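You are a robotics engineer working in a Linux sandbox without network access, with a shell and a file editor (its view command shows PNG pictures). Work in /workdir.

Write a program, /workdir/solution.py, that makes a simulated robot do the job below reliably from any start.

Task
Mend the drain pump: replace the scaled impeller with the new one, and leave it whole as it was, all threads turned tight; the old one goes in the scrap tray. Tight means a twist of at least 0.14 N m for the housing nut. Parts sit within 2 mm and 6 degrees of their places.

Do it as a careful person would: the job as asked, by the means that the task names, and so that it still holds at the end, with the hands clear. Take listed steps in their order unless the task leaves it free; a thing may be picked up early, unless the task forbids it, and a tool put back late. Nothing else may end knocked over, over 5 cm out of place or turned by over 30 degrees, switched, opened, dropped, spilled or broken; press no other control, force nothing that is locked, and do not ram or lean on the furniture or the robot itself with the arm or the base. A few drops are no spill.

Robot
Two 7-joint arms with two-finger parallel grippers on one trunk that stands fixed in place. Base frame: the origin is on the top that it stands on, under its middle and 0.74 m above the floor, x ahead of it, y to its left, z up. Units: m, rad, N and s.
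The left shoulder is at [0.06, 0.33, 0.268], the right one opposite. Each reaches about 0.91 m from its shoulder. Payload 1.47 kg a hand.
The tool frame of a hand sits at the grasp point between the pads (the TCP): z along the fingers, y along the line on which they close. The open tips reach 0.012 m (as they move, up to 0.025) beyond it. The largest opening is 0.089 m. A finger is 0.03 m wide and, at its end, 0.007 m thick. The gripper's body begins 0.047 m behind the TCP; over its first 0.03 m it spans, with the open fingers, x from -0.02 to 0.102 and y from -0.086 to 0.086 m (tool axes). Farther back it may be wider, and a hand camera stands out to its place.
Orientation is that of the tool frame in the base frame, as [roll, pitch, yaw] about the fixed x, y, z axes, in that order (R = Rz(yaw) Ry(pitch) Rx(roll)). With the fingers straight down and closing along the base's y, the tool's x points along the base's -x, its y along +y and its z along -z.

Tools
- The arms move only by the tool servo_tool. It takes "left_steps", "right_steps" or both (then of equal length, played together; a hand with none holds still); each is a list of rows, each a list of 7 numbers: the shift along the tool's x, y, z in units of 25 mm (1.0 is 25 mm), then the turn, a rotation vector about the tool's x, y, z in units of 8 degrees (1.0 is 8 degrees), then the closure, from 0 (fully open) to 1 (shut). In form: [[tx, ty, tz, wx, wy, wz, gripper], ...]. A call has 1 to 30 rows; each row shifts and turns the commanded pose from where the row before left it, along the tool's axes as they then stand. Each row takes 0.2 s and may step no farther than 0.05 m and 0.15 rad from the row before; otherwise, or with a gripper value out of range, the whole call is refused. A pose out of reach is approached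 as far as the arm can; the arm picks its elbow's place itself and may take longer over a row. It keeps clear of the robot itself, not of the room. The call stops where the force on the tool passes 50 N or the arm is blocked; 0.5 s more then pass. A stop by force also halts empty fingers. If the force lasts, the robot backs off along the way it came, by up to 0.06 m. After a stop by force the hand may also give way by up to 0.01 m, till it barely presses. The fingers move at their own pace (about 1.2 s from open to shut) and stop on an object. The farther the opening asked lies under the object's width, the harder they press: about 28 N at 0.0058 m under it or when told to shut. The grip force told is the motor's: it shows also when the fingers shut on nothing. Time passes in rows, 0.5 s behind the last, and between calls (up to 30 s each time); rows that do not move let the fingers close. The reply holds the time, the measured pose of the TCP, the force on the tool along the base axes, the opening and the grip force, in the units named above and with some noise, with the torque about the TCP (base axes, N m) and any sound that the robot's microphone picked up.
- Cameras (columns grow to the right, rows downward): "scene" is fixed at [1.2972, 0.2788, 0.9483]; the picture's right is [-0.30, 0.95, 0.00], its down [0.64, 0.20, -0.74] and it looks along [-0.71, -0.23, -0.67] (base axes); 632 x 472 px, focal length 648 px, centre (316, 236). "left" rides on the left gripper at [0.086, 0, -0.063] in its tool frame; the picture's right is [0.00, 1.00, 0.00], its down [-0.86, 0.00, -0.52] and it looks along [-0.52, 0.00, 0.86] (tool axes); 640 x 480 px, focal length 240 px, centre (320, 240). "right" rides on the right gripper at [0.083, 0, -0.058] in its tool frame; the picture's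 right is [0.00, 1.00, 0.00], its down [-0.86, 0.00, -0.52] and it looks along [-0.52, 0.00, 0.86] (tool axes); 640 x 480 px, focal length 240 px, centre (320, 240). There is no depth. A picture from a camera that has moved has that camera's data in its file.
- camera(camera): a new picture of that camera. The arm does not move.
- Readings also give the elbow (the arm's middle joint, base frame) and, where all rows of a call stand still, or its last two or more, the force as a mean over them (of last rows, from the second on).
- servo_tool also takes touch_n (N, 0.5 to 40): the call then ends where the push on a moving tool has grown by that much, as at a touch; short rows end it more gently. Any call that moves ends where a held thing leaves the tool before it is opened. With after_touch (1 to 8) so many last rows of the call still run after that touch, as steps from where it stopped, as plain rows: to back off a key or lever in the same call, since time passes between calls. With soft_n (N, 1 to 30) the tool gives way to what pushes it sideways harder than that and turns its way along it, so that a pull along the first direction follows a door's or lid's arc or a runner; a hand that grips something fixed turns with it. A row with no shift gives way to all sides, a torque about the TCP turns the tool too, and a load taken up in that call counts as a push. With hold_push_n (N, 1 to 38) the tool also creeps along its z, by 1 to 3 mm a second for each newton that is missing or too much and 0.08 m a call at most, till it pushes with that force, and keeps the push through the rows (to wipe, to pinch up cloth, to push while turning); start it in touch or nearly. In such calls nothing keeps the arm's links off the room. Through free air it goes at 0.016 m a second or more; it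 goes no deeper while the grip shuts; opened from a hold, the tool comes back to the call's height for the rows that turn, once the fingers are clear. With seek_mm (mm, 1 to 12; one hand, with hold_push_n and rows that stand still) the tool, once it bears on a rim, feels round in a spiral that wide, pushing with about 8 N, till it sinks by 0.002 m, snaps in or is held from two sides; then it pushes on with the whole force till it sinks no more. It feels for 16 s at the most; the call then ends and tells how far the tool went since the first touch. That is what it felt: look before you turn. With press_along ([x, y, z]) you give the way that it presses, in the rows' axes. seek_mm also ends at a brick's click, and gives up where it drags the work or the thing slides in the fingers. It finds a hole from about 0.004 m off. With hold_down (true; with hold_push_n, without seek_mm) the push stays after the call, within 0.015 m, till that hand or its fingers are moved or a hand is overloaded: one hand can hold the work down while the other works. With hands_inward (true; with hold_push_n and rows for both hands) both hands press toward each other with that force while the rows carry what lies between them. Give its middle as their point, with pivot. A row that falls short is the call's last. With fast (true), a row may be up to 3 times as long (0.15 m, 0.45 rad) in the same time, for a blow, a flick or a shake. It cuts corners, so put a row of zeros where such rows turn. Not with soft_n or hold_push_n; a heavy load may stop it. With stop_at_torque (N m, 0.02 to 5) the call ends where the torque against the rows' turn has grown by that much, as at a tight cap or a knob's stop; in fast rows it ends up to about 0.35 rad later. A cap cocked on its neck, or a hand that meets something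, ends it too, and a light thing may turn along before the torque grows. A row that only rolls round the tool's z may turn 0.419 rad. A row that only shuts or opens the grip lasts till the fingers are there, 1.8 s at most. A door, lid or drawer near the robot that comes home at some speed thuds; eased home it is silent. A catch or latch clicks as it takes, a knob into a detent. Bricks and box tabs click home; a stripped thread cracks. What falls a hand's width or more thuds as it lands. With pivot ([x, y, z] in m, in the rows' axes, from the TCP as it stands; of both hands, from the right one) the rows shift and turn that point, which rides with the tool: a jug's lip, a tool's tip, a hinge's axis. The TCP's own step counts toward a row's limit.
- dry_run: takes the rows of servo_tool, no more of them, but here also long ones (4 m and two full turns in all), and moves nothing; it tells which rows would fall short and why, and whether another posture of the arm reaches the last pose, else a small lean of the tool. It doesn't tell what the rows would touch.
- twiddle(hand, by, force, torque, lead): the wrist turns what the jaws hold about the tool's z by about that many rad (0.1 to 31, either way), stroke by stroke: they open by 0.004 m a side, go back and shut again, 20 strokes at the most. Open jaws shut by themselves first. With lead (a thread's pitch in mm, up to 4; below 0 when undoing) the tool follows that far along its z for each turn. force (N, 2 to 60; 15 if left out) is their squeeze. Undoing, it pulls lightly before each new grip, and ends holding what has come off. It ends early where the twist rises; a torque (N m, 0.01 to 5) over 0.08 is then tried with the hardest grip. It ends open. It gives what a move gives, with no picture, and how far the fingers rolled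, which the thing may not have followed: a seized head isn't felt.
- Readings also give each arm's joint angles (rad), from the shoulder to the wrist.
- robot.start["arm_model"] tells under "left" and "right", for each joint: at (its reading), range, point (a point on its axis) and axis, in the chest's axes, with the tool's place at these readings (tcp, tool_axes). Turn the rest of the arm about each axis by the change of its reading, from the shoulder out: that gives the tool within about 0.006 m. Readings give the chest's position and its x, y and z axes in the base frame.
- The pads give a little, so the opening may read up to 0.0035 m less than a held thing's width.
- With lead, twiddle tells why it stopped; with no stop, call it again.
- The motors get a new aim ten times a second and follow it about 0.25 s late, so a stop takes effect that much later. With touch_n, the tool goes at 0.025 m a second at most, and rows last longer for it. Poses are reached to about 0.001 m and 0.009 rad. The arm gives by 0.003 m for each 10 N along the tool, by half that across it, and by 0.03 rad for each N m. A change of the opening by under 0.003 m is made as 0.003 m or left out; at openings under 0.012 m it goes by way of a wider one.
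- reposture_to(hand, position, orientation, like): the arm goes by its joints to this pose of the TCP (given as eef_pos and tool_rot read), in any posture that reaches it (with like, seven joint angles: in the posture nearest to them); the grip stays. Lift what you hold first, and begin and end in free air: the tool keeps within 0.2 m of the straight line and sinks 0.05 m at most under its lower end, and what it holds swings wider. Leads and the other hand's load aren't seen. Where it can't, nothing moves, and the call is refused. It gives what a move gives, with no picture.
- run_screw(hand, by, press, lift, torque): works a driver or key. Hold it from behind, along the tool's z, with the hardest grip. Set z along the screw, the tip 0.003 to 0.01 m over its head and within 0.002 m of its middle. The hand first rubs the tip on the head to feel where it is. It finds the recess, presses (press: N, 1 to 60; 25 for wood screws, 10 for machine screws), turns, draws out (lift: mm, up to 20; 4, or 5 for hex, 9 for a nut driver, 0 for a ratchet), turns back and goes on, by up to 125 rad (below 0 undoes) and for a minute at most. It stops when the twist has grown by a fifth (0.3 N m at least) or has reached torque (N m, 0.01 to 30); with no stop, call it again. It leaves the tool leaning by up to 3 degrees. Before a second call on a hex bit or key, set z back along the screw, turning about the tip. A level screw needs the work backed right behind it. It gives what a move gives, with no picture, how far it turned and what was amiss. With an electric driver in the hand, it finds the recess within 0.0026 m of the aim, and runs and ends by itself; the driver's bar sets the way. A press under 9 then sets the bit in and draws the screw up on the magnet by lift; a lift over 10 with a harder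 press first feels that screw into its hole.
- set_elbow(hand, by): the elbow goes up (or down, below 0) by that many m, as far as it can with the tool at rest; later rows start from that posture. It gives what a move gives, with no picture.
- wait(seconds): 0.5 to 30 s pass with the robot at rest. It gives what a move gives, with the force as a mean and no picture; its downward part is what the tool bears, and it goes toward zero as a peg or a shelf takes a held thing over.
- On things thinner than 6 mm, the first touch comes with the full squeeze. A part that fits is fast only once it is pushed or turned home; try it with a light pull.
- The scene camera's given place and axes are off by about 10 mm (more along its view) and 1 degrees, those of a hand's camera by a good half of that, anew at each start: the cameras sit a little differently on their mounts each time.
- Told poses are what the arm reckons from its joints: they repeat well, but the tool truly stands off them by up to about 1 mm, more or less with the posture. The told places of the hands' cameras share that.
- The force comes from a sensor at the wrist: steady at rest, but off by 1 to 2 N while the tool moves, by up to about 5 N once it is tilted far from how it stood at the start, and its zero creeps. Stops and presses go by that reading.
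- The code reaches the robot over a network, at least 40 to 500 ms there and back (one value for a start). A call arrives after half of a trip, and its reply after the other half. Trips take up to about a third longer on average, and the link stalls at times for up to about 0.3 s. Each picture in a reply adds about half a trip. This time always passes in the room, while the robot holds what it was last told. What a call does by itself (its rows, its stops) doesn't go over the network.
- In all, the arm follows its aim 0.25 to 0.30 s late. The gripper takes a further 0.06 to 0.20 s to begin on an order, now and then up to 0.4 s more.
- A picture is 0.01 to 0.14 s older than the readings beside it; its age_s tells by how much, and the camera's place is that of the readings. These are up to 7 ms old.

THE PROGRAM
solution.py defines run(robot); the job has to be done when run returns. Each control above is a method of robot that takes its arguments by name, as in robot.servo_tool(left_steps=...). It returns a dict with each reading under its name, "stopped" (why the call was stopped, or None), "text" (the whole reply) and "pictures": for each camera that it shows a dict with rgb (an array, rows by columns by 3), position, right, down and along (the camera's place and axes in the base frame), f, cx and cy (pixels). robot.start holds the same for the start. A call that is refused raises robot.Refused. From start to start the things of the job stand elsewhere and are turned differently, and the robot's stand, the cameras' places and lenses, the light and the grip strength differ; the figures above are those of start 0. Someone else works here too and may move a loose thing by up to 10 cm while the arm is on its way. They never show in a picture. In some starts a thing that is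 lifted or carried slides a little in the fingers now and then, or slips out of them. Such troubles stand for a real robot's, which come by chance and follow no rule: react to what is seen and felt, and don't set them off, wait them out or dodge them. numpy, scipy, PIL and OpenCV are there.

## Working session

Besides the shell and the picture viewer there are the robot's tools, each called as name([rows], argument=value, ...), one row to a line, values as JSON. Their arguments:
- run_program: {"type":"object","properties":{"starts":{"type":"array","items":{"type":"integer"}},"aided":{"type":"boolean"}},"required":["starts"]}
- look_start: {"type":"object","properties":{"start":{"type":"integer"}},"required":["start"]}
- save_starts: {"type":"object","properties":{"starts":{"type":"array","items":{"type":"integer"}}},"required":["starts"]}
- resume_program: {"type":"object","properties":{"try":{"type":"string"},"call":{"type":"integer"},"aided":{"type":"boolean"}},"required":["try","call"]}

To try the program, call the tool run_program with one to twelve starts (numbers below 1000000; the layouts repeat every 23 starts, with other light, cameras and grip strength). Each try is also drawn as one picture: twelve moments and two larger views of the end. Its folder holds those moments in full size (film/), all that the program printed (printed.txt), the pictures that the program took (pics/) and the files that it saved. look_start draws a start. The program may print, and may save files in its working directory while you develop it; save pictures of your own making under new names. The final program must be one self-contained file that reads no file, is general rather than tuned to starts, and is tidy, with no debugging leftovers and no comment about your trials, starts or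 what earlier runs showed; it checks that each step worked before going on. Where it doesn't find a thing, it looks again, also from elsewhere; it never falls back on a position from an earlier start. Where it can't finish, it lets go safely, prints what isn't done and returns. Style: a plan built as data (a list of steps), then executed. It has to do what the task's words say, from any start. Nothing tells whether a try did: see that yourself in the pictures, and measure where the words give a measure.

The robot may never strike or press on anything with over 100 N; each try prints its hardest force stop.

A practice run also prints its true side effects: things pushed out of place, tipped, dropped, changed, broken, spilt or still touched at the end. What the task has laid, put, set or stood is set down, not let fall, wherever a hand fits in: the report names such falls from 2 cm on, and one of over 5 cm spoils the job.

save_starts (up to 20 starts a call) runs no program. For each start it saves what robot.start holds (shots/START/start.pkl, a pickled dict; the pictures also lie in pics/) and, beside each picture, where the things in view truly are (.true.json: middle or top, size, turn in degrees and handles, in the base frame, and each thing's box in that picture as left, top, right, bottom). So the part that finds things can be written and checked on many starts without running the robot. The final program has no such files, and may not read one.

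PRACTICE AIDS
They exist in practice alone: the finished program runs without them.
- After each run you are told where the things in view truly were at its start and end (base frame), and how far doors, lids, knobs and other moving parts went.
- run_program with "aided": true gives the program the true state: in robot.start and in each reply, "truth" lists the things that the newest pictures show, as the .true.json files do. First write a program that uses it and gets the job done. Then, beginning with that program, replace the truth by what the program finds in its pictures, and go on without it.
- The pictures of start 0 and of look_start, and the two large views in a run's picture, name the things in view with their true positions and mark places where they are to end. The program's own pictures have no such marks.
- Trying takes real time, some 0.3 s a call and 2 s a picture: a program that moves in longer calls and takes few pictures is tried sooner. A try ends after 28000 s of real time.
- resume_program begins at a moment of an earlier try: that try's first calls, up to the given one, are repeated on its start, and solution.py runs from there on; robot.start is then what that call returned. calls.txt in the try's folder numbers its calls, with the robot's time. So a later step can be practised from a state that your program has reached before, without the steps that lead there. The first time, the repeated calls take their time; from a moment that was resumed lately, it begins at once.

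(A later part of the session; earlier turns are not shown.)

```bash
cd /workdir; cat src/c_motion.py
```

```text
# ---------------------------------------------------------------------------- keeping clear

POLE = np.array([(-0.012 - 0.26 * (z - 0.1), 0.0, z, 0.028) for z in np.arange(0.12, 0.9, 0.025)]
                + [(x, 0.0, 0.112, 0.03) for x in np.arange(-0.07, 0.04, 0.021)])
POLE_FOOT = Thing("pole", np.zeros(3), ((0.052, 0.0, 0.09),))
ARM_BASE = ((0.068, 0.0, 0.3),)
ARM_MARGIN = 0.035            # the robot keeps its arms this far apart
FINGERTIP = 0.025             # beyond the TCP, with the jaws nearly shut
FINGER_WIDTH = 0.03
WIDEST = 0.0888
UNKNOWN_HEIGHT = 0.29         # what may stand on the table before it has been surveyed


def ball_gap(centres, balls):
    return (np.linalg.norm(centres[..., None, :] - balls[:, :3], axis=-1) - balls[:, 3]).min(-1)


def leaflet_gap(centres, leaflet):
    """Distance from the wedge that the leaflet and its stand fill, less a margin."""
    x, y, yaw = leaflet
    relative = centres - (x, y, 0.0)
    along, behind, z = relative @ heading(yaw), relative @ heading(yaw + np.pi / 2), relative[..., 2]
    slope = LEAFLET_DEPTH / LEAFLET_HEIGHT - np.tan(LEAFLET_LEAN)
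    profile = np.max([z * np.sin(LEAFLET_LEAN) - behind * np.cos(LEAFLET_LEAN),
                      (behind - LEAFLET_DEPTH + slope * z) / np.hypot(1, slope), z - LEAFLET_HEIGHT], 0)
    beside = np.abs(along) - LEAFLET_WIDTH / 2
    return np.where((profile > 0) & (beside > 0), np.hypot(profile, beside), np.maximum(profile, beside)) - 0.015


def hand_balls(opening, hold):
    """Balls (x, y, z, radius; tool frame) that cover the wrist, the hand and the foot of what it holds."""
    jaw = max(opening, hold.width if hold else 0.0) / 2
    balls = [(0, 0, -0.21, 0.055), (0, 0, -0.16, 0.052), (0, 0, -0.1, 0.05), (0.072, 0, -0.078, 0.036)]
    for side in (-1, 1):
        balls += [(0, side * (0.03 + 0.46 * jaw), -0.085, 0.036), (0, side * (jaw + 0.016), -0.035, 0.022),
                  (0, side * (jaw + 0.006), -0.006, 0.017),
                  (0.008, side * (jaw + 0.003), 0.017, 0.008), (-0.008, side * (jaw + 0.003), 0.017, 0.008)]
    if hold:
        size, plane = NUT.radius, np.linalg.svd([hold.axis])[2][1:]
        radius = max(hold.part.drums[0][0], size)
        rim = (radius - size) * heading(np.arange(16) * np.pi / 8)[:, :2] @ plane
        outlet = (hold.part.radius - size) * heading(-hold.yaw)
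        balls += [(*centre, size) for centre in hold.foot + (size - 0.002) * hold.axis + np.vstack([rim, outlet])]
    return np.array(balls, float)


class Room:
    """What is known to stand round the arms."""

    def __init__(self):
        self.arms = []
        self.table = None
        self.leaflet = None
        self.pump = None         # one drum round the whole of it
        self.pump_body = []
        self.tray = None
        self.parts = []
        self.strays = []         # things that were only felt

    def other(self, arm):
        return self.arms[1 - self.arms.index(arm)]

    def things(self, but=(), closely=False):
        """What stands on the table, with the pump as a whole or, closely, piece by piece."""
        places = ("table", "fallen", "tray", "pump") if closely else ("table", "fallen")
        things = (closely and self.pump_body or [self.pump]) + [self.tray] + self.strays
        things += [part for part in self.parts if part.place in places]
        return [thing for thing in things if thing is not None and thing not in but]

    def fit_pump(self):
        """Make the drum round the pump as tall as what is on it."""
        tops = [part.foot[2] + part.kind.height for part in self.parts if part.place == "pump"]
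        self.pump.drums = ((PUMP_RADIUS, 0.0, max([0.086] + tops) + 0.002),)

    def clearance(self, points, things):
        """How far points are from the pole, the leaflet and the given things."""
        gaps = [ball_gap(points, POLE)] + [thing.gap(points) for thing in [POLE_FOOT, *things]]
        if self.leaflet is not None:
            gaps.append(leaflet_gap(points, self.leaflet))
        return np.min(gaps, 0)

    def gaps(self, arm, joints, opening, things, other_parked=True):
        """For each set of joint angles, the least gap between the arm and the things or the robot."""
        centres, radii = arm.balls(joints, opening)
        other = self.other(arm)
        other_centres, other_radii = other.balls((other.parking if other_parked else other.joints)[None], WIDEST)
        gaps = self.clearance(centres, [other.base] + things)
        gaps = np.minimum(gaps, ball_gap(centres, np.c_[other_centres[0], other_radii + ARM_MARGIN]))
        hand, bulky = slice(arm.LINK_BALLS, None), radii > 0.02
        gaps[:, hand] = np.minimum(gaps[:, hand], arm.base.gap(centres[:, hand]))
        gaps[:, bulky] = np.minimum(gaps[:, bulky], centres[:, bulky, 2])
        if self.table is None:
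            gaps[:, hand] = np.minimum(gaps[:, hand], centres[:, hand, 2] - UNKNOWN_HEIGHT)
        return (gaps - radii).min(1)

    def in_sight(self, point, eyes, things):
        """Which of the eyes have nothing between them and a point."""
        return self.clearance(point + np.linspace(0.05, 1, 40)[:, None, None] * (eyes - point), things).min(0) > 0

    def inland(self):
        """How far each cell of the grid lies from the table's edge."""
        return ndimage.distance_transform_edt(on_table(self.table > 1.5)) * CELL

    def floor_under(self, point):
        return TRAY_FLOOR if replace(self.tray, hollow=False).gap(at_height(point, 0.0)) < 0 else 0.0


# ---------------------------------------------------------------------------- the arms

SWIVELS = (0.0, -0.5, 0.5, -1.0)      # settings of the third joint, which swings the elbow aside
TRAVEL_HEIGHTS = np.arange(0.10, 0.43, 0.02)
DETOURS = np.vstack([size * heading(np.arange(8) * np.pi / 4) for size in (0.06, 0.14)])
PARKINGS = ((1.95, -0.95), (-2.2, -0.95))    # first joint and bearing of the hand
ROLL_ROW = 0.41
WIDEST_ROLL = 2.4
LEAN = 0.25                           # of the upper arm, outwards, while the hand is raised


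class Link:
    """The robot, with its latest readings."""

    def __init__(self, robot):
        self.robot = robot
        self.readings = robot.start

    def call(self, tool, **arguments):
        try:
            reply = getattr(self.robot, tool)(**arguments)
        except self.robot.Refused as refusal:
            raise Refusal(f"{tool} was refused: {refusal}") from None
        if "left_eef_pos" in reply:
            self.readings = reply
        return reply


class Arm:
    """One arm: its readings, its kinematics and its moves."""
    LINK_BALLS = 10

    def __init__(self, name, link, room):
        self.name, self.link, self.room = name, link, room
        start = link.robot.start
        model, chest = start["arm_model"][name], np.array(start["chest position"])
        self.zero = np.array(model["at"])
        self.limits = np.array(model["range"]).T
        self.pivots = np.array(model["point"]) + chest
        self.hinges = np.array(model["axis"]) / np.linalg.norm(model["axis"], axis=1, keepdims=True)
        self.zero_pose = np.array(model["tcp"]) + chest, np.array(model["tool_axes"]).T
        self.side = np.sign(self.hinges[0, 2])
        self.base = Thing(name + " base", at_height(self.pivots[0], 0.0), ARM_BASE)
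        self.mount = np.zeros(6)
        self.tint = None         # known once the camera is calibrated
        self.opening = WIDEST
        self.hold = None
        self.aim = self.point, self.axes
        self.parking = self.raised(*PARKINGS[0]).joints
        self.parked = False
        self.tried = []          # joint angles that the present step has gone for
        self.arrival = None      # the point in free air where its latest way across ended

    def reading(self, key):
        return np.array(self.link.readings[f"{self.name}_{key}"], float)

    @property
    def point(self):
        return self.reading("eef_pos")

    @property
    def axes(self):
        return Rotation.from_euler("xyz", self.reading("tool_rot")).as_matrix()

    @property
    def joints(self):
        return self.reading("joint angles")

    @property
    def width(self):
        return float(self.reading("gripper_width"))

    @property
    def twist(self):
        return float(self.reading("torque")[2])

    def bearing(self, point):
        """A point's direction from the arm's base; it counts inwards from straight ahead."""
        return self.side * float(azimuth(point - self.base.foot))

    # kinematics

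    def forward(self, joints):
        """The joints' pivots and hinges and the tool's point and axes, for rows of joint angles."""
        turn, shift = np.tile(np.eye(3), (len(joints), 1, 1)), np.zeros((len(joints), 3))
        pivots, hinges = [], []
        for pivot, hinge, angle in zip(self.pivots, self.hinges, (joints - self.zero).T):
            pivots.append(turn @ pivot + shift)
            hinges.append(turn @ hinge)
            turn = turn @ Rotation.from_rotvec(angle[:, None] * hinge).as_matrix()
            shift = pivots[-1] - turn @ pivot
        return np.stack(pivots, 1), np.stack(hinges, 1), turn @ self.zero_pose[0] + shift, turn @ self.zero_pose[1]

    def inverse(self, points, axes, seeds, keep_swivel=False):
        """Joint angles near the seeds for tool poses, and which of the poses they reach."""
        joints, free = np.array(seeds, float), [joint for joint in range(7) if joint != 2 or not keep_swivel]
        for _ in range(25):
            pivots, hinges, tool, tool_axes = self.forward(joints)
            error = np.c_[points - tool, 0.3 * Rotation.from_matrix(axes @ tool_axes.swapaxes(1, 2)).as_rotvec()]
            if np.abs(error).max() < 1e-4:
                break
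            rates = np.concatenate([np.cross(hinges, tool[:, None] - pivots), 0.3 * hinges], 2)[:, free]
            step = np.linalg.solve(rates @ rates.swapaxes(1, 2) + 1e-4 * np.eye(len(free)), rates @ error[..., None])[..., 0]
            joints[:, free] += step / np.maximum(1, np.abs(step).max(1, keepdims=True) / 0.4)
        joints[:, 6] = wrap(joints[:, 6])
        inside = ((joints > self.limits[0] + 0.02) & (joints < self.limits[1] - 0.02)).all(1)
        return joints, inside & (np.abs(error).max(1) < 1e-3) & (joints[:, 3] > 0.6)

    def follow(self, points, axes):
        """The joint angles that the arm passes on its way through tool poses; None if the wrist runs out of room."""
        joints = [self.joints[None]]
        for point, pose in zip(points, axes):
            reached, good = self.inverse(point[None], pose[None], joints[-1])
            if not good[0] or reached[0, 5] < 0.25 or abs(reached[0, 6]) > 2.9:
                return None
            joints.append(reached)
        return np.vstack(joints[1:])

    def seeds(self, points, axes, swivel):
        bearing = azimuth(points - self.base.foot)
        seeds = np.tile([0.0, 0.0, swivel, 2.0, 0.0, 1.2, 0.0], (len(points), 1))
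        seeds[:, 0] = self.side * bearing - 0.8 * swivel
        seeds[:, 6] = self.side * wrap(bearing - yaw_of(axes))
        return seeds

    def balls(self, joints, opening):
        """Centres and radii of balls that cover the links, and then the hand."""
        pivots, hinges, tool, axes = self.forward(joints)
        shoulder, elbow, wrist = pivots[:, 1], pivots[:, 3], pivots[:, 5]
        links = [shoulder + 0.085 * self.side * hinges[:, 1], elbow - 0.06 * self.side * hinges[:, 3]]
        links += [shoulder + share * (elbow - shoulder) for share in (0.35, 0.7, 1.0)]
        links += [wrist - back * hinges[:, 4] * self.side for back in (0.34, 0.27, 0.2, 0.13, 0.065)]
        hand = hand_balls(opening, self.hold)
        centres = [np.stack(links + [wrist], 1), tool[:, None] + hand[:, :3] @ axes.swapaxes(1, 2)]
        return np.concatenate(centres, 1), np.r_[[0.052] * (self.LINK_BALLS + 1), hand[:, 3]]

    def postures(self, poses, opening, things, backs=(0.03, 0.06, 0.1), least=0.004):
        """The postures, best first, that take one of the poses (point, axes, cost) and can back out of it."""
        points, axes, cost = (np.array(column * len(SWIVELS)) for column in zip(*poses))
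        seeds = np.vstack([self.seeds(points[:len(poses)], axes[:len(poses)], swivel) for swivel in SWIVELS])
        joints, good = self.inverse(points, axes, seeds, keep_swivel=True)
        good &= (np.abs(joints[:, 6]) < 2.8) & (joints[:, 3] > 1.05) & (joints[:, 3] < 3.05) & (joints[:, 5] > 0.3)
        gaps = np.where(good, self.room.gaps(self, joints, opening, things), -1.0)
        for back in backs:
            left = gaps > least
            if left.any():
                behind, good = self.inverse(points[left] - back * axes[left, :, 2], axes[left], joints[left])
                gaps[left] = np.minimum(gaps[left], np.where(good, self.room.gaps(self, behind, opening, things), -1.0))
        change = np.abs(joints - self.joints)
        cost = cost + 3 * ramp(gaps, 0.03, 0.0) + 3 * ramp(gaps, 0.004, -0.004) + 0.6 * np.abs(joints[:, 2])
        cost += 0.1 * joints[:, 6] ** 2 + (0.5 * (change[:, 2] + change[:, 6]) if self.hold else 0.1 * change[:, 6])
        for tried in self.tried:
            cost += np.abs(joints - tried).max(1) < 0.3
        return [Posture(points[i], axes[i], joints[i]) for i in np.argsort(cost) if gaps[i] > least]

    def turning_room(self, point):
        """The upright posture at a nut that leaves most room to roll, and how far it may each way."""
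        rolls = np.arange(-2.7, 2.71, 0.1)
        best, best_worth, things = (None, 0.0), 0.0, self.room.things(but=[self.room.pump])
        for swivel in SWIVELS:
            points = point + np.array([0.0, 0.035, 0.07])[:, None] * UP
            axes = np.tile(pointing_down(self.side * self.bearing(point)), (3, 1, 1))
            joints, good = self.inverse(points, axes, self.seeds(points, axes, swivel), keep_swivel=True)
            rolled = np.repeat(joints[:, None], len(rolls), 1)
            rolled[..., 6] = rolls
            gaps = self.room.gaps(self, rolled.reshape(-1, 7), NUT.opening, things).reshape(3, -1).min(0)
            spare = ndimage.distance_transform_edt(np.r_[0, gaps > 0.002, 0])[1:-1] * 0.1 - 0.1
            worth = (np.minimum(spare, WIDEST_ROLL) - 0.02 * np.abs(rolls) - 0.2 * abs(swivel)) * good.all()
            middle = np.argmax(worth)
            if worth[middle] > best_worth:
                yaw = yaw_of(self.forward(rolled[0, [middle]])[3][0])
                best = Posture(point, pointing_down(yaw), rolled[0, middle]), float(min(spare[middle], WIDEST_ROLL))
                best_worth = worth[middle]
        return best

    # moves

    def row(self, shift=(0, 0, 0), turn=(0, 0, 0)):
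        closure = 1 - self.opening / WIDEST
        return [float(value) for value in (*np.divide(shift, 0.025), *np.degrees(turn) / 8, closure)]

    def rows_through(self, points, axes):
        """Rows that take the aim through a series of tool poses."""
        froms = np.vstack([[self.aim[0]], points[:-1]]), np.vstack([[self.aim[1]], axes[:-1]])
        return [self.row((point - last) @ stand, Rotation.from_matrix(stand.T @ pose).as_rotvec())
                for point, pose, last, stand in zip(points, axes, *froms)]

    def line(self, point, axes=None, pace=0.03):
        """Rows that take the tool straight to a point, by at most pace each, while it turns to the axes."""
        here, now = self.aim
        turn = np.zeros(3) if axes is None else Rotation.from_matrix(now.T @ axes).as_rotvec()
        count = int(max(np.linalg.norm(point - here) / pace, np.linalg.norm(turn) / 0.14)) + 1
        shares = np.arange(1, count + 1)[:, None] / count
        return self.rows_through(here + shares * (point - here), now @ Rotation.from_rotvec(shares * turn).as_matrix())

    def roll(self, angle, pace=ROLL_ROW):
        """Rows that turn the downward tool about itself; angles above zero undo a nut."""
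        count = int(abs(angle) / pace) + 1
        return [self.row(turn=(0, 0, -angle / count))] * count

    def jaws(self, opening):
        self.opening = opening
        return [self.row()]

    def still(self):
        """Rows in which the arm catches up with its aim."""
        return [self.row()] * 2

    def play(self, rows, **guards):
        """Run rows. True where a guard ended them; any other stop is trouble."""
        for first in range(0, len(rows), 30):
            point, axes = self.aim
            for row in np.array(rows[first:first + 30]):
                point = point + axes @ row[:3] * 0.025
                axes = axes @ Rotation.from_rotvec(np.radians(row[3:6]) * 8).as_matrix()
            stop = self.send("servo_tool", (point, axes), **{self.name + "_steps": rows[first:first + 30]}, **guards)
            if stop and (not guards or "blocked" in stop):
                raise Trouble(f"the {self.name} arm was {stop}")
            if stop:
                return True
        return False

    def send(self, tool, aim, **arguments):
        """Call a tool that moves the arm to a new aim; gives why it was stopped, if it was."""
        stop = self.link.call(tool, **arguments)["stopped"]
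        lost = stop or "hold_push_n" in arguments or np.linalg.norm(aim[0] - self.point) > 0.004
        self.aim, self.parked = (self.point, self.axes) if lost else aim, False
        if self.hold and (self.width < self.hold.width / 2 or "left the tool" in (stop or "")):
            part = self.hold.part
            part.foot, part.yaw, part.place = at_height(self.point, 0.0), yaw_of(self.axes) + self.hold.yaw, "lost"
            self.hold = None
            raise Trouble(f"the {part.name} slipped out of the fingers")
        return stop

    def release(self):
        self.hold = None
        self.play(self.jaws(min(WIDEST, max(self.opening, self.width + 0.012))))

    def move(self, point, axes=None, pace=0.03, **guards):
        """Go straight to a pose. True where a guard ended the move."""
        for _ in range(2):
            if self.play(self.line(point, axes, pace) + [self.row()], **guards):
                return True
            if np.linalg.norm(point - self.point) < 0.003:
                return False
        raise Trouble(f"the {self.name} arm falls short")

    def shift(self, shift, pace=0.03, **guards):
        return self.move(self.aim[0] + shift, pace=pace, **guards)

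    def back(self, distance, **guards):
        return self.shift(-distance * self.aim[1][:, 2], **guards)

    def way_is_clear(self, stops):
        """True if a way keeps its distance; it may begin closer than that, if it gets no closer."""
        path = np.vstack([np.linspace(a, b, 16) for a, b in zip(stops, stops[1:])])
        gaps = self.room.gaps(self, path, self.opening, self.room.things(), other_parked=False)
        clear = gaps > max(0.001, min(0.012, gaps[0] - 0.002, gaps[-1] - 0.002))
        leaving = np.cumprod(~clear & (gaps > gaps[0] - 0.002)) > 0
        heights = self.forward(path)[2][:, 2]
        return (clear | leaving).all() and heights.min() > min(heights[0], heights[-1], 0.15) - 0.03

    def swing(self, goal):
        """Go to joint angles, in arcs that are short enough to stay near their chords."""
        if np.abs(goal - self.joints).max() < 0.01:
            return
        count = int(np.abs(goal - self.joints)[:4].max() / 1.3) + 1
        for joints in np.linspace(self.joints, goal, count + 1)[1:]:
            steps = int(np.abs(joints - self.joints).sum() / 0.07) + 1
            _, _, points, axes = self.forward(np.linspace(self.joints, joints, steps + 1)[1:])
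            try:
                stop = self.send("reposture_to", (points[-1], axes[-1]), hand=self.name, position=points[-1].tolist(),
                                 orientation=Rotation.from_matrix(axes[-1]).as_euler("xyz").tolist(), like=joints.tolist())
            except Refusal:
                stop = self.play(self.rows_through(points, axes) + [self.row()])
            if stop:
                raise Trouble(f"the {self.name} arm was {stop}")

    def column(self, point, axes, seed):
        """The heights that the tool reaches from a point straight up, each with its joint angles."""
        heights = np.r_[point[2], TRAVEL_HEIGHTS[TRAVEL_HEIGHTS > point[2] + 0.003]]
        joints, good = self.inverse(np.array([at_height(point, height) for height in heights]),
                                    np.tile(axes, (len(heights), 1, 1)), np.tile(seed, (len(heights), 1)))
        gaps = self.room.gaps(self, joints, self.opening, self.room.things(closely=True))
        count = max(1, int(np.cumprod(good & (gaps > min(gaps[0], 0.0) - 0.003)).sum()))
        return list(zip(heights[:count], joints[:count]))

    def routes(self, point, goal):
        """Ways to a point over a posture, the plainest first: a height to rise to and joint angles to pass."""
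        here, legs = self.point, []
        columns = self.column(here, self.axes, self.joints), self.column(point, goal.axes, goal.joints)
        for level in sorted({max(height, TRAVEL_HEIGHTS[0]) for column in columns for height, _ in column}):
            (height, first), (_, last) = ([column[0], *(stop for stop in column if stop[0] <= level)][-1]
                                          for column in columns)
            legs.append((height, first, last))
            yield height, [first, last]
        for height, first, last in legs:
            yield height, [first, self.raised(first[0], self.bearing(here), first[6]).joints,
                           self.raised(last[0], self.bearing(point), last[6]).joints, last]
        for height, first, last in legs[1::2]:
            _, _, middle, axes = self.forward((first + last)[None] / 2)
            vias, good = self.inverse(middle + DETOURS, np.repeat(axes, len(DETOURS), 0),
                                      np.tile((first + last) / 2, (len(DETOURS), 1)))
            for via in vias[good]:
                for roll in (via[6], first[6], last[6]):
                    yield height, [first, np.r_[via[:6], roll], last]

    def travel(self, goals, back=0.0):
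        """Rise, swing over and come down to some way before the first posture that has a clear way; gives it."""
        for goal in goals[:5]:
            point = goal.backed(back)
            self.tried.append(goal.joints)
            for height, stops in self.routes(point, goal):
                if self.way_is_clear(stops):
                    self.arrival = None
                    if height > self.point[2] + 0.002:
                        self.move(at_height(self.aim[0], height))
                    for stop in stops[1:]:
                        self.swing(stop)
                    if np.linalg.norm(point - self.aim[0]) + np.abs(goal.axes - self.aim[1]).max() > 0.001:
                        self.move(point, goal.axes)
                    self.arrival = point
                    return goal
        raise NoWay(f"the {self.name} arm has no clear way")

    def skim(self, goal, back):
        """Carry a part straight to some way before a posture, low over what lies between, if that is open."""
        here, point, things = self.aim[0], goal.backed(back), self.room.things(closely=True)
        count = int(max(apart(here, point) / 0.01, np.abs(goal.joints - self.joints).sum() / 0.12)) + 2
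        points, seeds = np.linspace(here, point, count), np.linspace(self.joints, goal.joints, count)
        axes = self.forward(seeds)[3]
        balls, heights = hand_balls(self.opening, self.hold), np.arange(0.03, 0.22, 0.003)
        centres = (points * (1, 1, 0))[:, None] + balls[:, :3] @ axes.swapaxes(1, 2) + heights[:, None, None, None] * UP
        gaps = np.minimum(self.room.clearance(centres, things), centres[..., 2] - 0.018) - balls[:, 3]
        needed = ((gaps.min(2) < 0.009) * heights[:, None]).max(0) + 0.003
        spacing = np.linalg.norm(points[:, None, :2] - points[:, :2], axis=-1)
        points[:, 2] = (needed - 1.5 * np.maximum(spacing - 0.012, 0.0)).max(1)
        joints = self.follow(points, axes)
        if (joints is None or abs(joints[-1, 2] - goal.joints[2]) > 0.65
                or self.room.gaps(self, joints, self.opening, things).min() < 0.004):
            return False
        self.tried.append(goal.joints)
        self.arrival = None
        self.play(self.line(points[0], axes[0]) + self.rows_through(points, axes)[1:] + [self.row()])
        if abs(goal.joints[2] - self.joints[2]) > 0.15:
            self.swing(self.inverse(points[-1:], axes[-1:], goal.joints[None])[0][0])
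        self.move(point, goal.axes)
        self.arrival = point
        return True

    def back_out(self):
        """Where the hand has gone down among the things, bring it up again; open, unless it carries a part."""
        if self.arrival is not None and self.point[2] < self.arrival[2] - 0.003:
            if not self.hold:
                self.release()
            self.move(self.arrival, touch_n=15)

    def raised(self, shoulder, bearing, roll=0.0):
        """The posture with the forearm level and the hand high over the table, pointing down."""
        lean, swivel = -np.copysign(LEAN, shoulder), bearing - shoulder
        joints = np.array([[shoulder, lean, swivel, 1.57 - lean * np.cos(swivel), 0.0, 1.57, roll]])
        for _ in range(5):
            _, hinges, point, axes = self.forward(joints)
            fingers = axes[0, :, 2]
            joints[0, 4:6] += np.linalg.lstsq(np.cross(hinges[0, 4:6], fingers).T, -UP - fingers, rcond=None)[0]
        return Posture(point[0], axes[0], joints[0])

    def park(self):
        """Stand aside, with the shoulder's bulge turned away from the middle of the table."""
        if self.parked:
            return
        for shoulder, bearing in PARKINGS:
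            try:
                self.travel([self.raised(shoulder, bearing)])
            except NoWay:
                continue
            self.parking, self.parked = self.joints, True
            return
        raise NoWay(f"the {self.name} arm cannot stand aside")

    def look(self):
        picture = self.link.call("camera", camera=self.name)["pictures"][self.name]
        if self.room.table is None:
            return View(picture, self.mount)
        return View(picture, self.mount, self.tint, GRID[::4, ::4][self.room.table[::4, ::4] > 1.5])
```

```bash
cd /workdir; sed -n 1,340p src/d_job.py
```

```text
# ---------------------------------------------------------------------------- the job

HOVER = 0.055                 # of an empty hand over a part
LOW = 0.02                    # of a held part over the table
OVER_GUIDE = 0.013            # of a held part over the studs or the shaft
UPRIGHT = (0.0,)
ANY_TILT = tuple(np.radians([0, -10, 10, -20, 20]))
CROSS_TILTS = tuple(np.radians([-33, -25, -17, -10, 0, 15, 30, 44, 52, 60, 68]))
SWEEPS = ((-1.5, -0.7, 0.1, 0.75, 1.3), (-1.1, -0.3, 0.45, 1.05, 1.45))
ATTEMPTS = 12


def neck_poses(kind, foot, axis, yaws, tilts):
    """Poses of the tool, with their costs, in which the fingers are round the neck of a part."""
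    align = Rotation.from_rotvec(np.arccos(axis[2]) * heading(azimuth(axis) + np.pi / 2)).as_matrix()
    poses = []
    for tilt, yaw in product(tilts, yaws):
        axes, slant = align @ pointing_down(yaw, tilt), abs(np.sin(tilt))
        poses.append((foot + (kind.pinch + FINGER_WIDTH / 2 * slant) * axis - FINGERTIP * axes[:, 2], axes, 4 * slant))
    return poses


def cross_poses(part, yaws, most=180):
    """Poses in which the fingers' lower corners are round the drum of a toppled part that stands out most.

    Only those count from which tilting the tool leaves the part leaning by so many degrees at most.
    """
    radius, level = max(((radius, (bottom + top) / 2) for radius, bottom, top in part.drums),
                        key=lambda drum: 2 * drum[0] + drum[1] * part.axis[2])
    handle = part.foot + level * part.axis
    depth = min(handle[2] - lowest(part.foot, part.axis, part.drums) - 0.0025, 1.2 * radius)
    poses = []
    for tilt, yaw in product(CROSS_TILTS, yaws):
        axes, inset = pointing_down(yaw, tilt), depth / (np.cos(tilt) + abs(np.sin(tilt)))
        tips = handle + axes @ (np.sign(tilt) * (FINGER_WIDTH / 2 - inset), (part.middle - handle) @ axes[:, 1], inset)
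        last_tilt, lean = righting(part.axis @ axes)
        skew = abs(part.axis @ axes[:, 1] * (part.axis @ heading(yaw)))
        if np.degrees(lean) <= most:
            poses.append((tips - FINGERTIP * axes[:, 2], axes, 3 * lean + 12 * skew + (abs(tilt) + abs(last_tilt)) / 2))
    return poses


def rescue_ways(part):
    """Openings of the jaws, each with its poses, for taking up a fallen part; the first one stands it up."""
    kind, ways = part.kind, []
    if part.lean < 0.8 or kind is HOUSING:
        ways += [(kind.opening, neck_poses(kind, part.foot, part.axis, YAWS, ANY_TILT))]
    if kind is not HOUSING:
        yaws = azimuth(part.axis) + np.array(YAWS)
        across = yaws if abs(part.axis[2]) > 0.97 else yaws[::12]
        ways += [(2 * kind.radius + 0.012, cross_poses(part, across, kind.steady)),
                 (2 * kind.radius + 0.012, cross_poses(part, across)),
                 (np.hypot(2 * kind.radius, kind.height) + 0.008, cross_poses(part, yaws))]
    return ways


class Job:
    """The steps of the job. Each one starts from the known state, so it can be tried again."""

    def __init__(self, robot):
        self.room, link = Room(), Link(robot)
        self.arms = self.room.arms = [Arm(name, link, self.room) for name in ("left", "right")]
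        self.worker = None
        self.views = []
        self.parts = {}
        self.kept_free = {}

    @property
    def hands(self):
        return self.worker, self.room.other(self.worker)

    def use(self, arm):
        self.room.other(arm).park()
        return arm

    # finding out how things stand

    def sweep(self, bearings):
        """Take pictures of the table with each hand in turn, from high above it."""
        arms = sorted(self.arms, key=lambda arm: arm.side * arm.point[1])
        shoulders = {arm: np.clip(arm.joints[0], -1.6, 1.4) for arm in arms}
        for arm in arms:
            arm.travel([arm.raised(shoulders[arm], -0.7)])
        for arm in arms:
            for bearing in bearings:
                arm.travel([arm.raised(shoulders[arm], bearing)])
                self.views.append(arm.look())
            arm.travel([arm.raised(shoulders[arm], -0.7)])

    def read_views(self):
        """Map the table and what stands on it from the sweeps' pictures; gives the new impeller's foot."""
        table = map_table(self.views)
        if self.room.pump is None:
            middle, bearing, score = spot_pump(self.views, table)
            if score < 1.0:
                raise Trouble("the pump is not in sight")
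            pump = Thing("pump", middle, ((PUMP_RADIUS, 0.0, 0.112),), bearing + np.pi)
        else:
            pump = self.room.pump
        elsewhere = on_table(table) & (distance_map(pump.foot) > 0.09)
        tray, tray_sure = peak(tray_score(self.views) * elsewhere)
        impeller, impeller_sure = peak(impeller_score(self.views) * elsewhere)
        leaflet = spot_leaflet(table, pump.foot)
        if tray_sure < 1.5 or impeller_sure < 0.6 or leaflet is None:
            raise Trouble("the scrap tray, the new impeller or the leaflet is not in sight")
        self.room.table, self.room.pump, self.room.leaflet = table, pump, leaflet
        self.room.tray = Box("scrap tray", tray, size=TRAY_SIZE, hollow=True)
        return impeller

    def survey(self):
        self.sweep(SWEEPS[bool(self.views)])
        self.read_views()

    def look_at(self, point, height, arms, earlier=()):
        """A view of a point from above, from another side than the earlier ones; None where no arm gets there."""
        poses, eyes = [], []
        for rise, yaw, slant in product((0.0, 0.04, 0.08), YAWS, (0.0, 0.055)):
            tool = at_height(point, height + rise) + (slant - 0.045) * heading(yaw)
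            likeness = ramp(min([np.pi] + [abs(wrap(yaw - view.yaw)) for view in earlier]), 2.0, 0.0)
            poses.append((tool, pointing_down(yaw), 30 * (rise + slant) + 5 * likeness))
            eyes.append(tool + 0.085 * heading(yaw) + 0.06 * UP)
        seen = self.room.in_sight(point, np.array(eyes), self.room.things(closely=True))
        poses = [(tool, axes, cost + 8 * (not clear)) for (tool, axes, cost), clear in zip(poses, seen)]
        for arm in arms:
            postures = arm.postures(poses, arm.opening, self.room.things(), backs=(), least=0.015)
            with suppress(NoWay):
                if postures:
                    self.use(arm).travel(postures)
                    return arm.look()
        return None

    def calibrate_on_pump(self, arm):
        pump, views = self.room.pump, []
        for height in (0.2, 0.165, 0.165, 0.19, 0.17, 0.18):
            view = self.look_at(pump.foot + 0.12 * UP, height, [arm], views)
            views += [view] if view else []
            fit = len(views) >= 4 and calibrate(views, pump.foot, pump.yaw, 0.02)
            if fit:
                arm.mount[:], pump.foot, pump.yaw = fit
                arm.tint = housing_tint(views, pump.foot)
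                return
        raise Trouble(f"the {arm.name} hand has no good view of the nuts")

    def measure(self):
        """Choose the working arm, set both cameras right and list the parts."""
        pump = self.room.pump
        grips = nut_seats(pump.foot, pump.yaw) + (NUT.pinch + FINGERTIP) * UP

        def fitness(arm):
            turning_room = min(arm.turning_room(grip)[1] for grip in grips)
            shoulder_room = float(self.room.clearance(arm.pivots[1], []))
            return min(turning_room, 1.2) + 4 * min(shoulder_room, 0.16) - abs(apart(arm.base.foot, pump.foot) - 0.4)

        self.worker = max(self.arms, key=fitness)
        for arm in self.hands[::-1]:
            if arm.tint is None:
                self.calibrate_on_pump(arm)
        self.list_parts(self.read_views())
        self.find_tray()

    def list_parts(self, new_impeller):
        pump = self.room.pump

        def add(name, kind, colour, locator, place, yaw=0.0):
            home = at_height(place, kind.seat)
            self.parts[name] = Part(name, home, kind.drums, yaw, UP, colour, kind, locator, home, yaw)
            return self.parts[name]

        for name, seat in zip(NUTS, nut_seats(pump.foot, pump.yaw)):
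            add(name, NUT, View.golden, locate_nut, seat)
        add("scaled impeller", IMPELLER, View.mottled, locate_scaled, pump.foot)
        new = add("new impeller", IMPELLER, View.plain, locate_impeller, pump.foot, pump.yaw + np.pi / 6)
        new.foot, new.place = new_impeller, "table"
        housing = add("housing", HOUSING, View.plain, locate_housing, pump.foot, pump.yaw)
        housing.grip_yaws = [yaw for yaw in np.radians([0, 120, -120])
                             if self.grips(self.worker, housing, yaws=[housing.yaw + yaw])]
        self.room.parts, self.room.pump_body = list(self.parts.values()), pump_body(pump.foot, pump.yaw)
        for part, takers in ((housing, [self.worker]), (new, self.arms)):
            for spot in islice(self.free_spots(part, takers), 1):
                self.kept_free[part.kind] = Thing("spot", spot, ((max(part.radius, 0.04), 0.0, 0.0),))

    def lookouts(self, point):
        """Points to look at: the given one from two sides, and then ever farther ones all over the table."""
        spots = GRID[::36, ::36][self.room.table[::36, ::36] > 0]
        return [at_height(point, 0.0)] * 2 + list(spots[np.argsort(distance_map(point, spots))])

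    def find_tray(self):
        tray, views = self.room.tray, []
        for point in self.lookouts(tray.foot):
            view = self.look_at(point + 0.03 * UP, 0.2, self.hands, views[-1:])
            found = view and locate_tray(view, Area(point, 0.15))
            views += [view] if view else []
            if found:
                tray.foot, tray.yaw = found
                return
        raise DeadEnd("the scrap tray cannot be found")

    def locate(self, view, part, reach, yaw=None):
        """Measure exactly where an upright part stands. True if it is within reach of where it was."""
        twins = [each.foot for each in self.room.things([part]) if each.colour is part.colour]
        found = part.locator(view, Area(part.foot, reach, twins, yaw))
        if found:
            part.foot, part.yaw = found
        return bool(found)

    def sighting(self, views, part, near):
        return Sighting(views, part, near, self.room.things([part], closely=True) + [arm.base for arm in self.arms])

    def spot(self, views, part, area):
        """The likeliest place for a part's middle on the table or on the pump, or None."""
        inland, pump = self.room.inland(), self.room.pump.foot

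        def bearing(points):
            cells = np.moveaxis(points[..., :2] - GRID[0, 0, :2], -1, 0) / CELL
            low = (ndimage.map_coordinates(inland, cells, order=0) > 0.006 + points[..., 2]) & (points[..., 2] < 0.03)
            open_air = self.room.clearance(points, [arm.base for arm in self.arms]) > 0
            return (low | (distance_map(pump, points) < 0.06 + part.radius)) & open_air

        others = self.room.things([part], closely=True) + [arm.base for arm in self.arms]
        middle, score = spot_part(views, part, others, area, bearing)
        return middle if score > 0.3 else None

    def inspect(self, part, guess):
        """Look at a place from three sides. True if the part is there; its pose is then noted."""
        views = []
        for _ in range(3):
            view = self.look_at(guess, 0.11 + guess[2], self.hands, views)
            views += [view] if view else []
            guess = self.spot(views, part, Area(at_height(guess, 0.0), 0.05)) if views else None
            if guess is None:
                return False
        sighting = self.sighting(views, part, guess)
        foot, axis = sighting.pose()
        if sighting.match(foot, axis) < 0.6:
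            return False
        part.foot, part.axis, part.place = foot, axis, "fallen"
        floor = self.room.floor_under(part.middle)
        if lowest(foot, axis, part.drums) < floor + 0.006:
            self.settle(part, floor, views[-1])
        return True

    def settle(self, part, floor, view):
        """Bring the pose of a part that touches the floor under it in line with how it can lie there."""
        middle, rest = part.middle, min(np.radians(part.kind.rests), key=lambda rest: abs(rest - part.lean))
        clear = self.room.clearance(middle, self.room.things([part], closely=True)) > part.radius + 0.006
        if abs(rest - part.lean) < 0.27 and (rest > 1 or (clear and rest == 0)):
            part.axis = leaning(azimuth(part.axis), rest)
        part.foot = middle - part.kind.height / 2 * part.axis
        part.foot[2] += floor - lowest(part.foot, part.axis, part.drums)
        if part.lean == 0 and floor == 0 and self.locate(view, part, 0.006):
            part.place = "table"

    def search(self, part):
        """Find a part that is not where it should be, wherever it lies and however."""
        part.place, views, points = "lost", [], self.lookouts(part.foot)
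        for count in (8, len(points)):
            checked = []
            for point in points[:count]:
                view = self.look_at(point + 0.01 * UP, 0.2, self.hands, views[-1:])
                guess = self.spot([view], part, Area(point, 0.25, checked)) if view else None
                views += [view] if view else []
                if guess is not None:
                    if self.inspect(part, guess):
                        return
                    checked.append(guess)
        raise DeadEnd(f"the {part.name} cannot be found")

    # picking up and setting down

    def grips(self, arm, part, foot=None, yaws=None, tilts=UPRIGHT):
        """The postures, best first, in which an arm's fingers are round an upright part's neck."""
        foot = part.foot if foot is None else foot
        yaws = part.yaw + np.array(part.grip_yaws) if yaws is None else yaws
        things = self.room.things(but=[part, self.room.pump if foot[2] > 0.03 else None])
        return arm.postures(neck_poses(part.kind, foot, UP, yaws, tilts), part.kind.opening, things)

    def grasp(self, arm, part, grip, widths):
        """From before a part, go in round it and shut the jaws on it. A loose part that is missed is lost."""
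        place, part.place = part.place, "pump" if part.place == "pump" else "lost"
        touched = arm.move(grip.point, touch_n=6)
        if touched and np.linalg.norm(grip.point - arm.point) > 0.003:
            raise Trouble(f"the fingers met something on their way to the {part.name}")
        arm.play(arm.jaws(0.0))
        if not widths[0] - 0.003 < arm.width < widths[1] + 0.003:
            raise Trouble(f"the {part.name} is not between the fingers")
        part.place = place

    def note_hold(self, arm, part):
        """Note how a gripped part sits in the jaws, which centre it between them."""
        middle, axis = (part.middle - arm.point) @ arm.axes * (1, 0, 1), part.axis @ arm.axes
        arm.hold = Hold(part, middle - part.kind.height / 2 * axis, axis, part.yaw - yaw_of(arm.axes),
                        arm.width, exact=part.place != "fallen")
        part.place = "hand"
        self.room.fit_pump()

    def lift(self, arm, part):
        """Take the gripped part off what bears it."""
        place, foot = part.place, part.foot[2]
        self.note_hold(arm, part)
        if arm.back(part.kind.guide + OVER_GUIDE - foot if place == "pump" else LOW if place == "table" else 0.035, touch_n=20):
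            part.place = place if place == "pump" else "lost"
            arm.release()
            raise Trouble(f"the {part.name} is stuck")

    def pick(self, arm, part, grips):
        """Pick an upright part off the pump or, after a last look, off the table."""
        self.use(arm).play(arm.jaws(part.kind.opening))
        grip = arm.travel(grips, HOVER)
        if part.place == "table":
            if not self.locate(arm.look(), part, 0.015, part.yaw):
                part.place = "lost"
                raise Trouble(f"the {part.name} is not where it was")
            grip.point = neck_poses(part.kind, part.foot, UP, [yaw_of(grip.axes)], [tilt_of(grip.axes)])[0][0]
            arm.move(grip.backed(HOVER))
        self.grasp(arm, part, grip, [part.kind.neck] * 2)
        self.lift(arm, part)

    def rescue_grips(self, part, ways, margins=(0.002, -0.003)):
        """An arm, an opening and postures for taking up a part as it has fallen; None if there are none."""
        things = self.room.things([part], closely=True)
        for least, (opening, poses), arm in product(margins, ways, self.hands):
            grips = poses and arm.postures(poses, opening, things, (0.025, HOVER), least)
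            if grips:
                return arm, opening, grips
        return None

    def rescue(self, part):
        """Take up a fallen part and set it on a free spot, as near to upright as one grip allows."""
        way = self.rescue_grips(part, rescue_ways(part))
        if way is None:
            neighbours = [each for each in self.room.parts if each.place == "table"
                          and apart(each.foot, part.foot) < each.radius + part.radius + 0.05]
            if not neighbours:
                part.place = "lost"
                raise Trouble(f"the {part.name} cannot be reached where it lies")
            self.take(self.worker, min(neighbours, key=lambda each: apart(each.foot, part.foot)))
            self.lay_down(self.worker)
            return
        arm, opening, grips = way
        self.use(arm).play(arm.jaws(opening))
```

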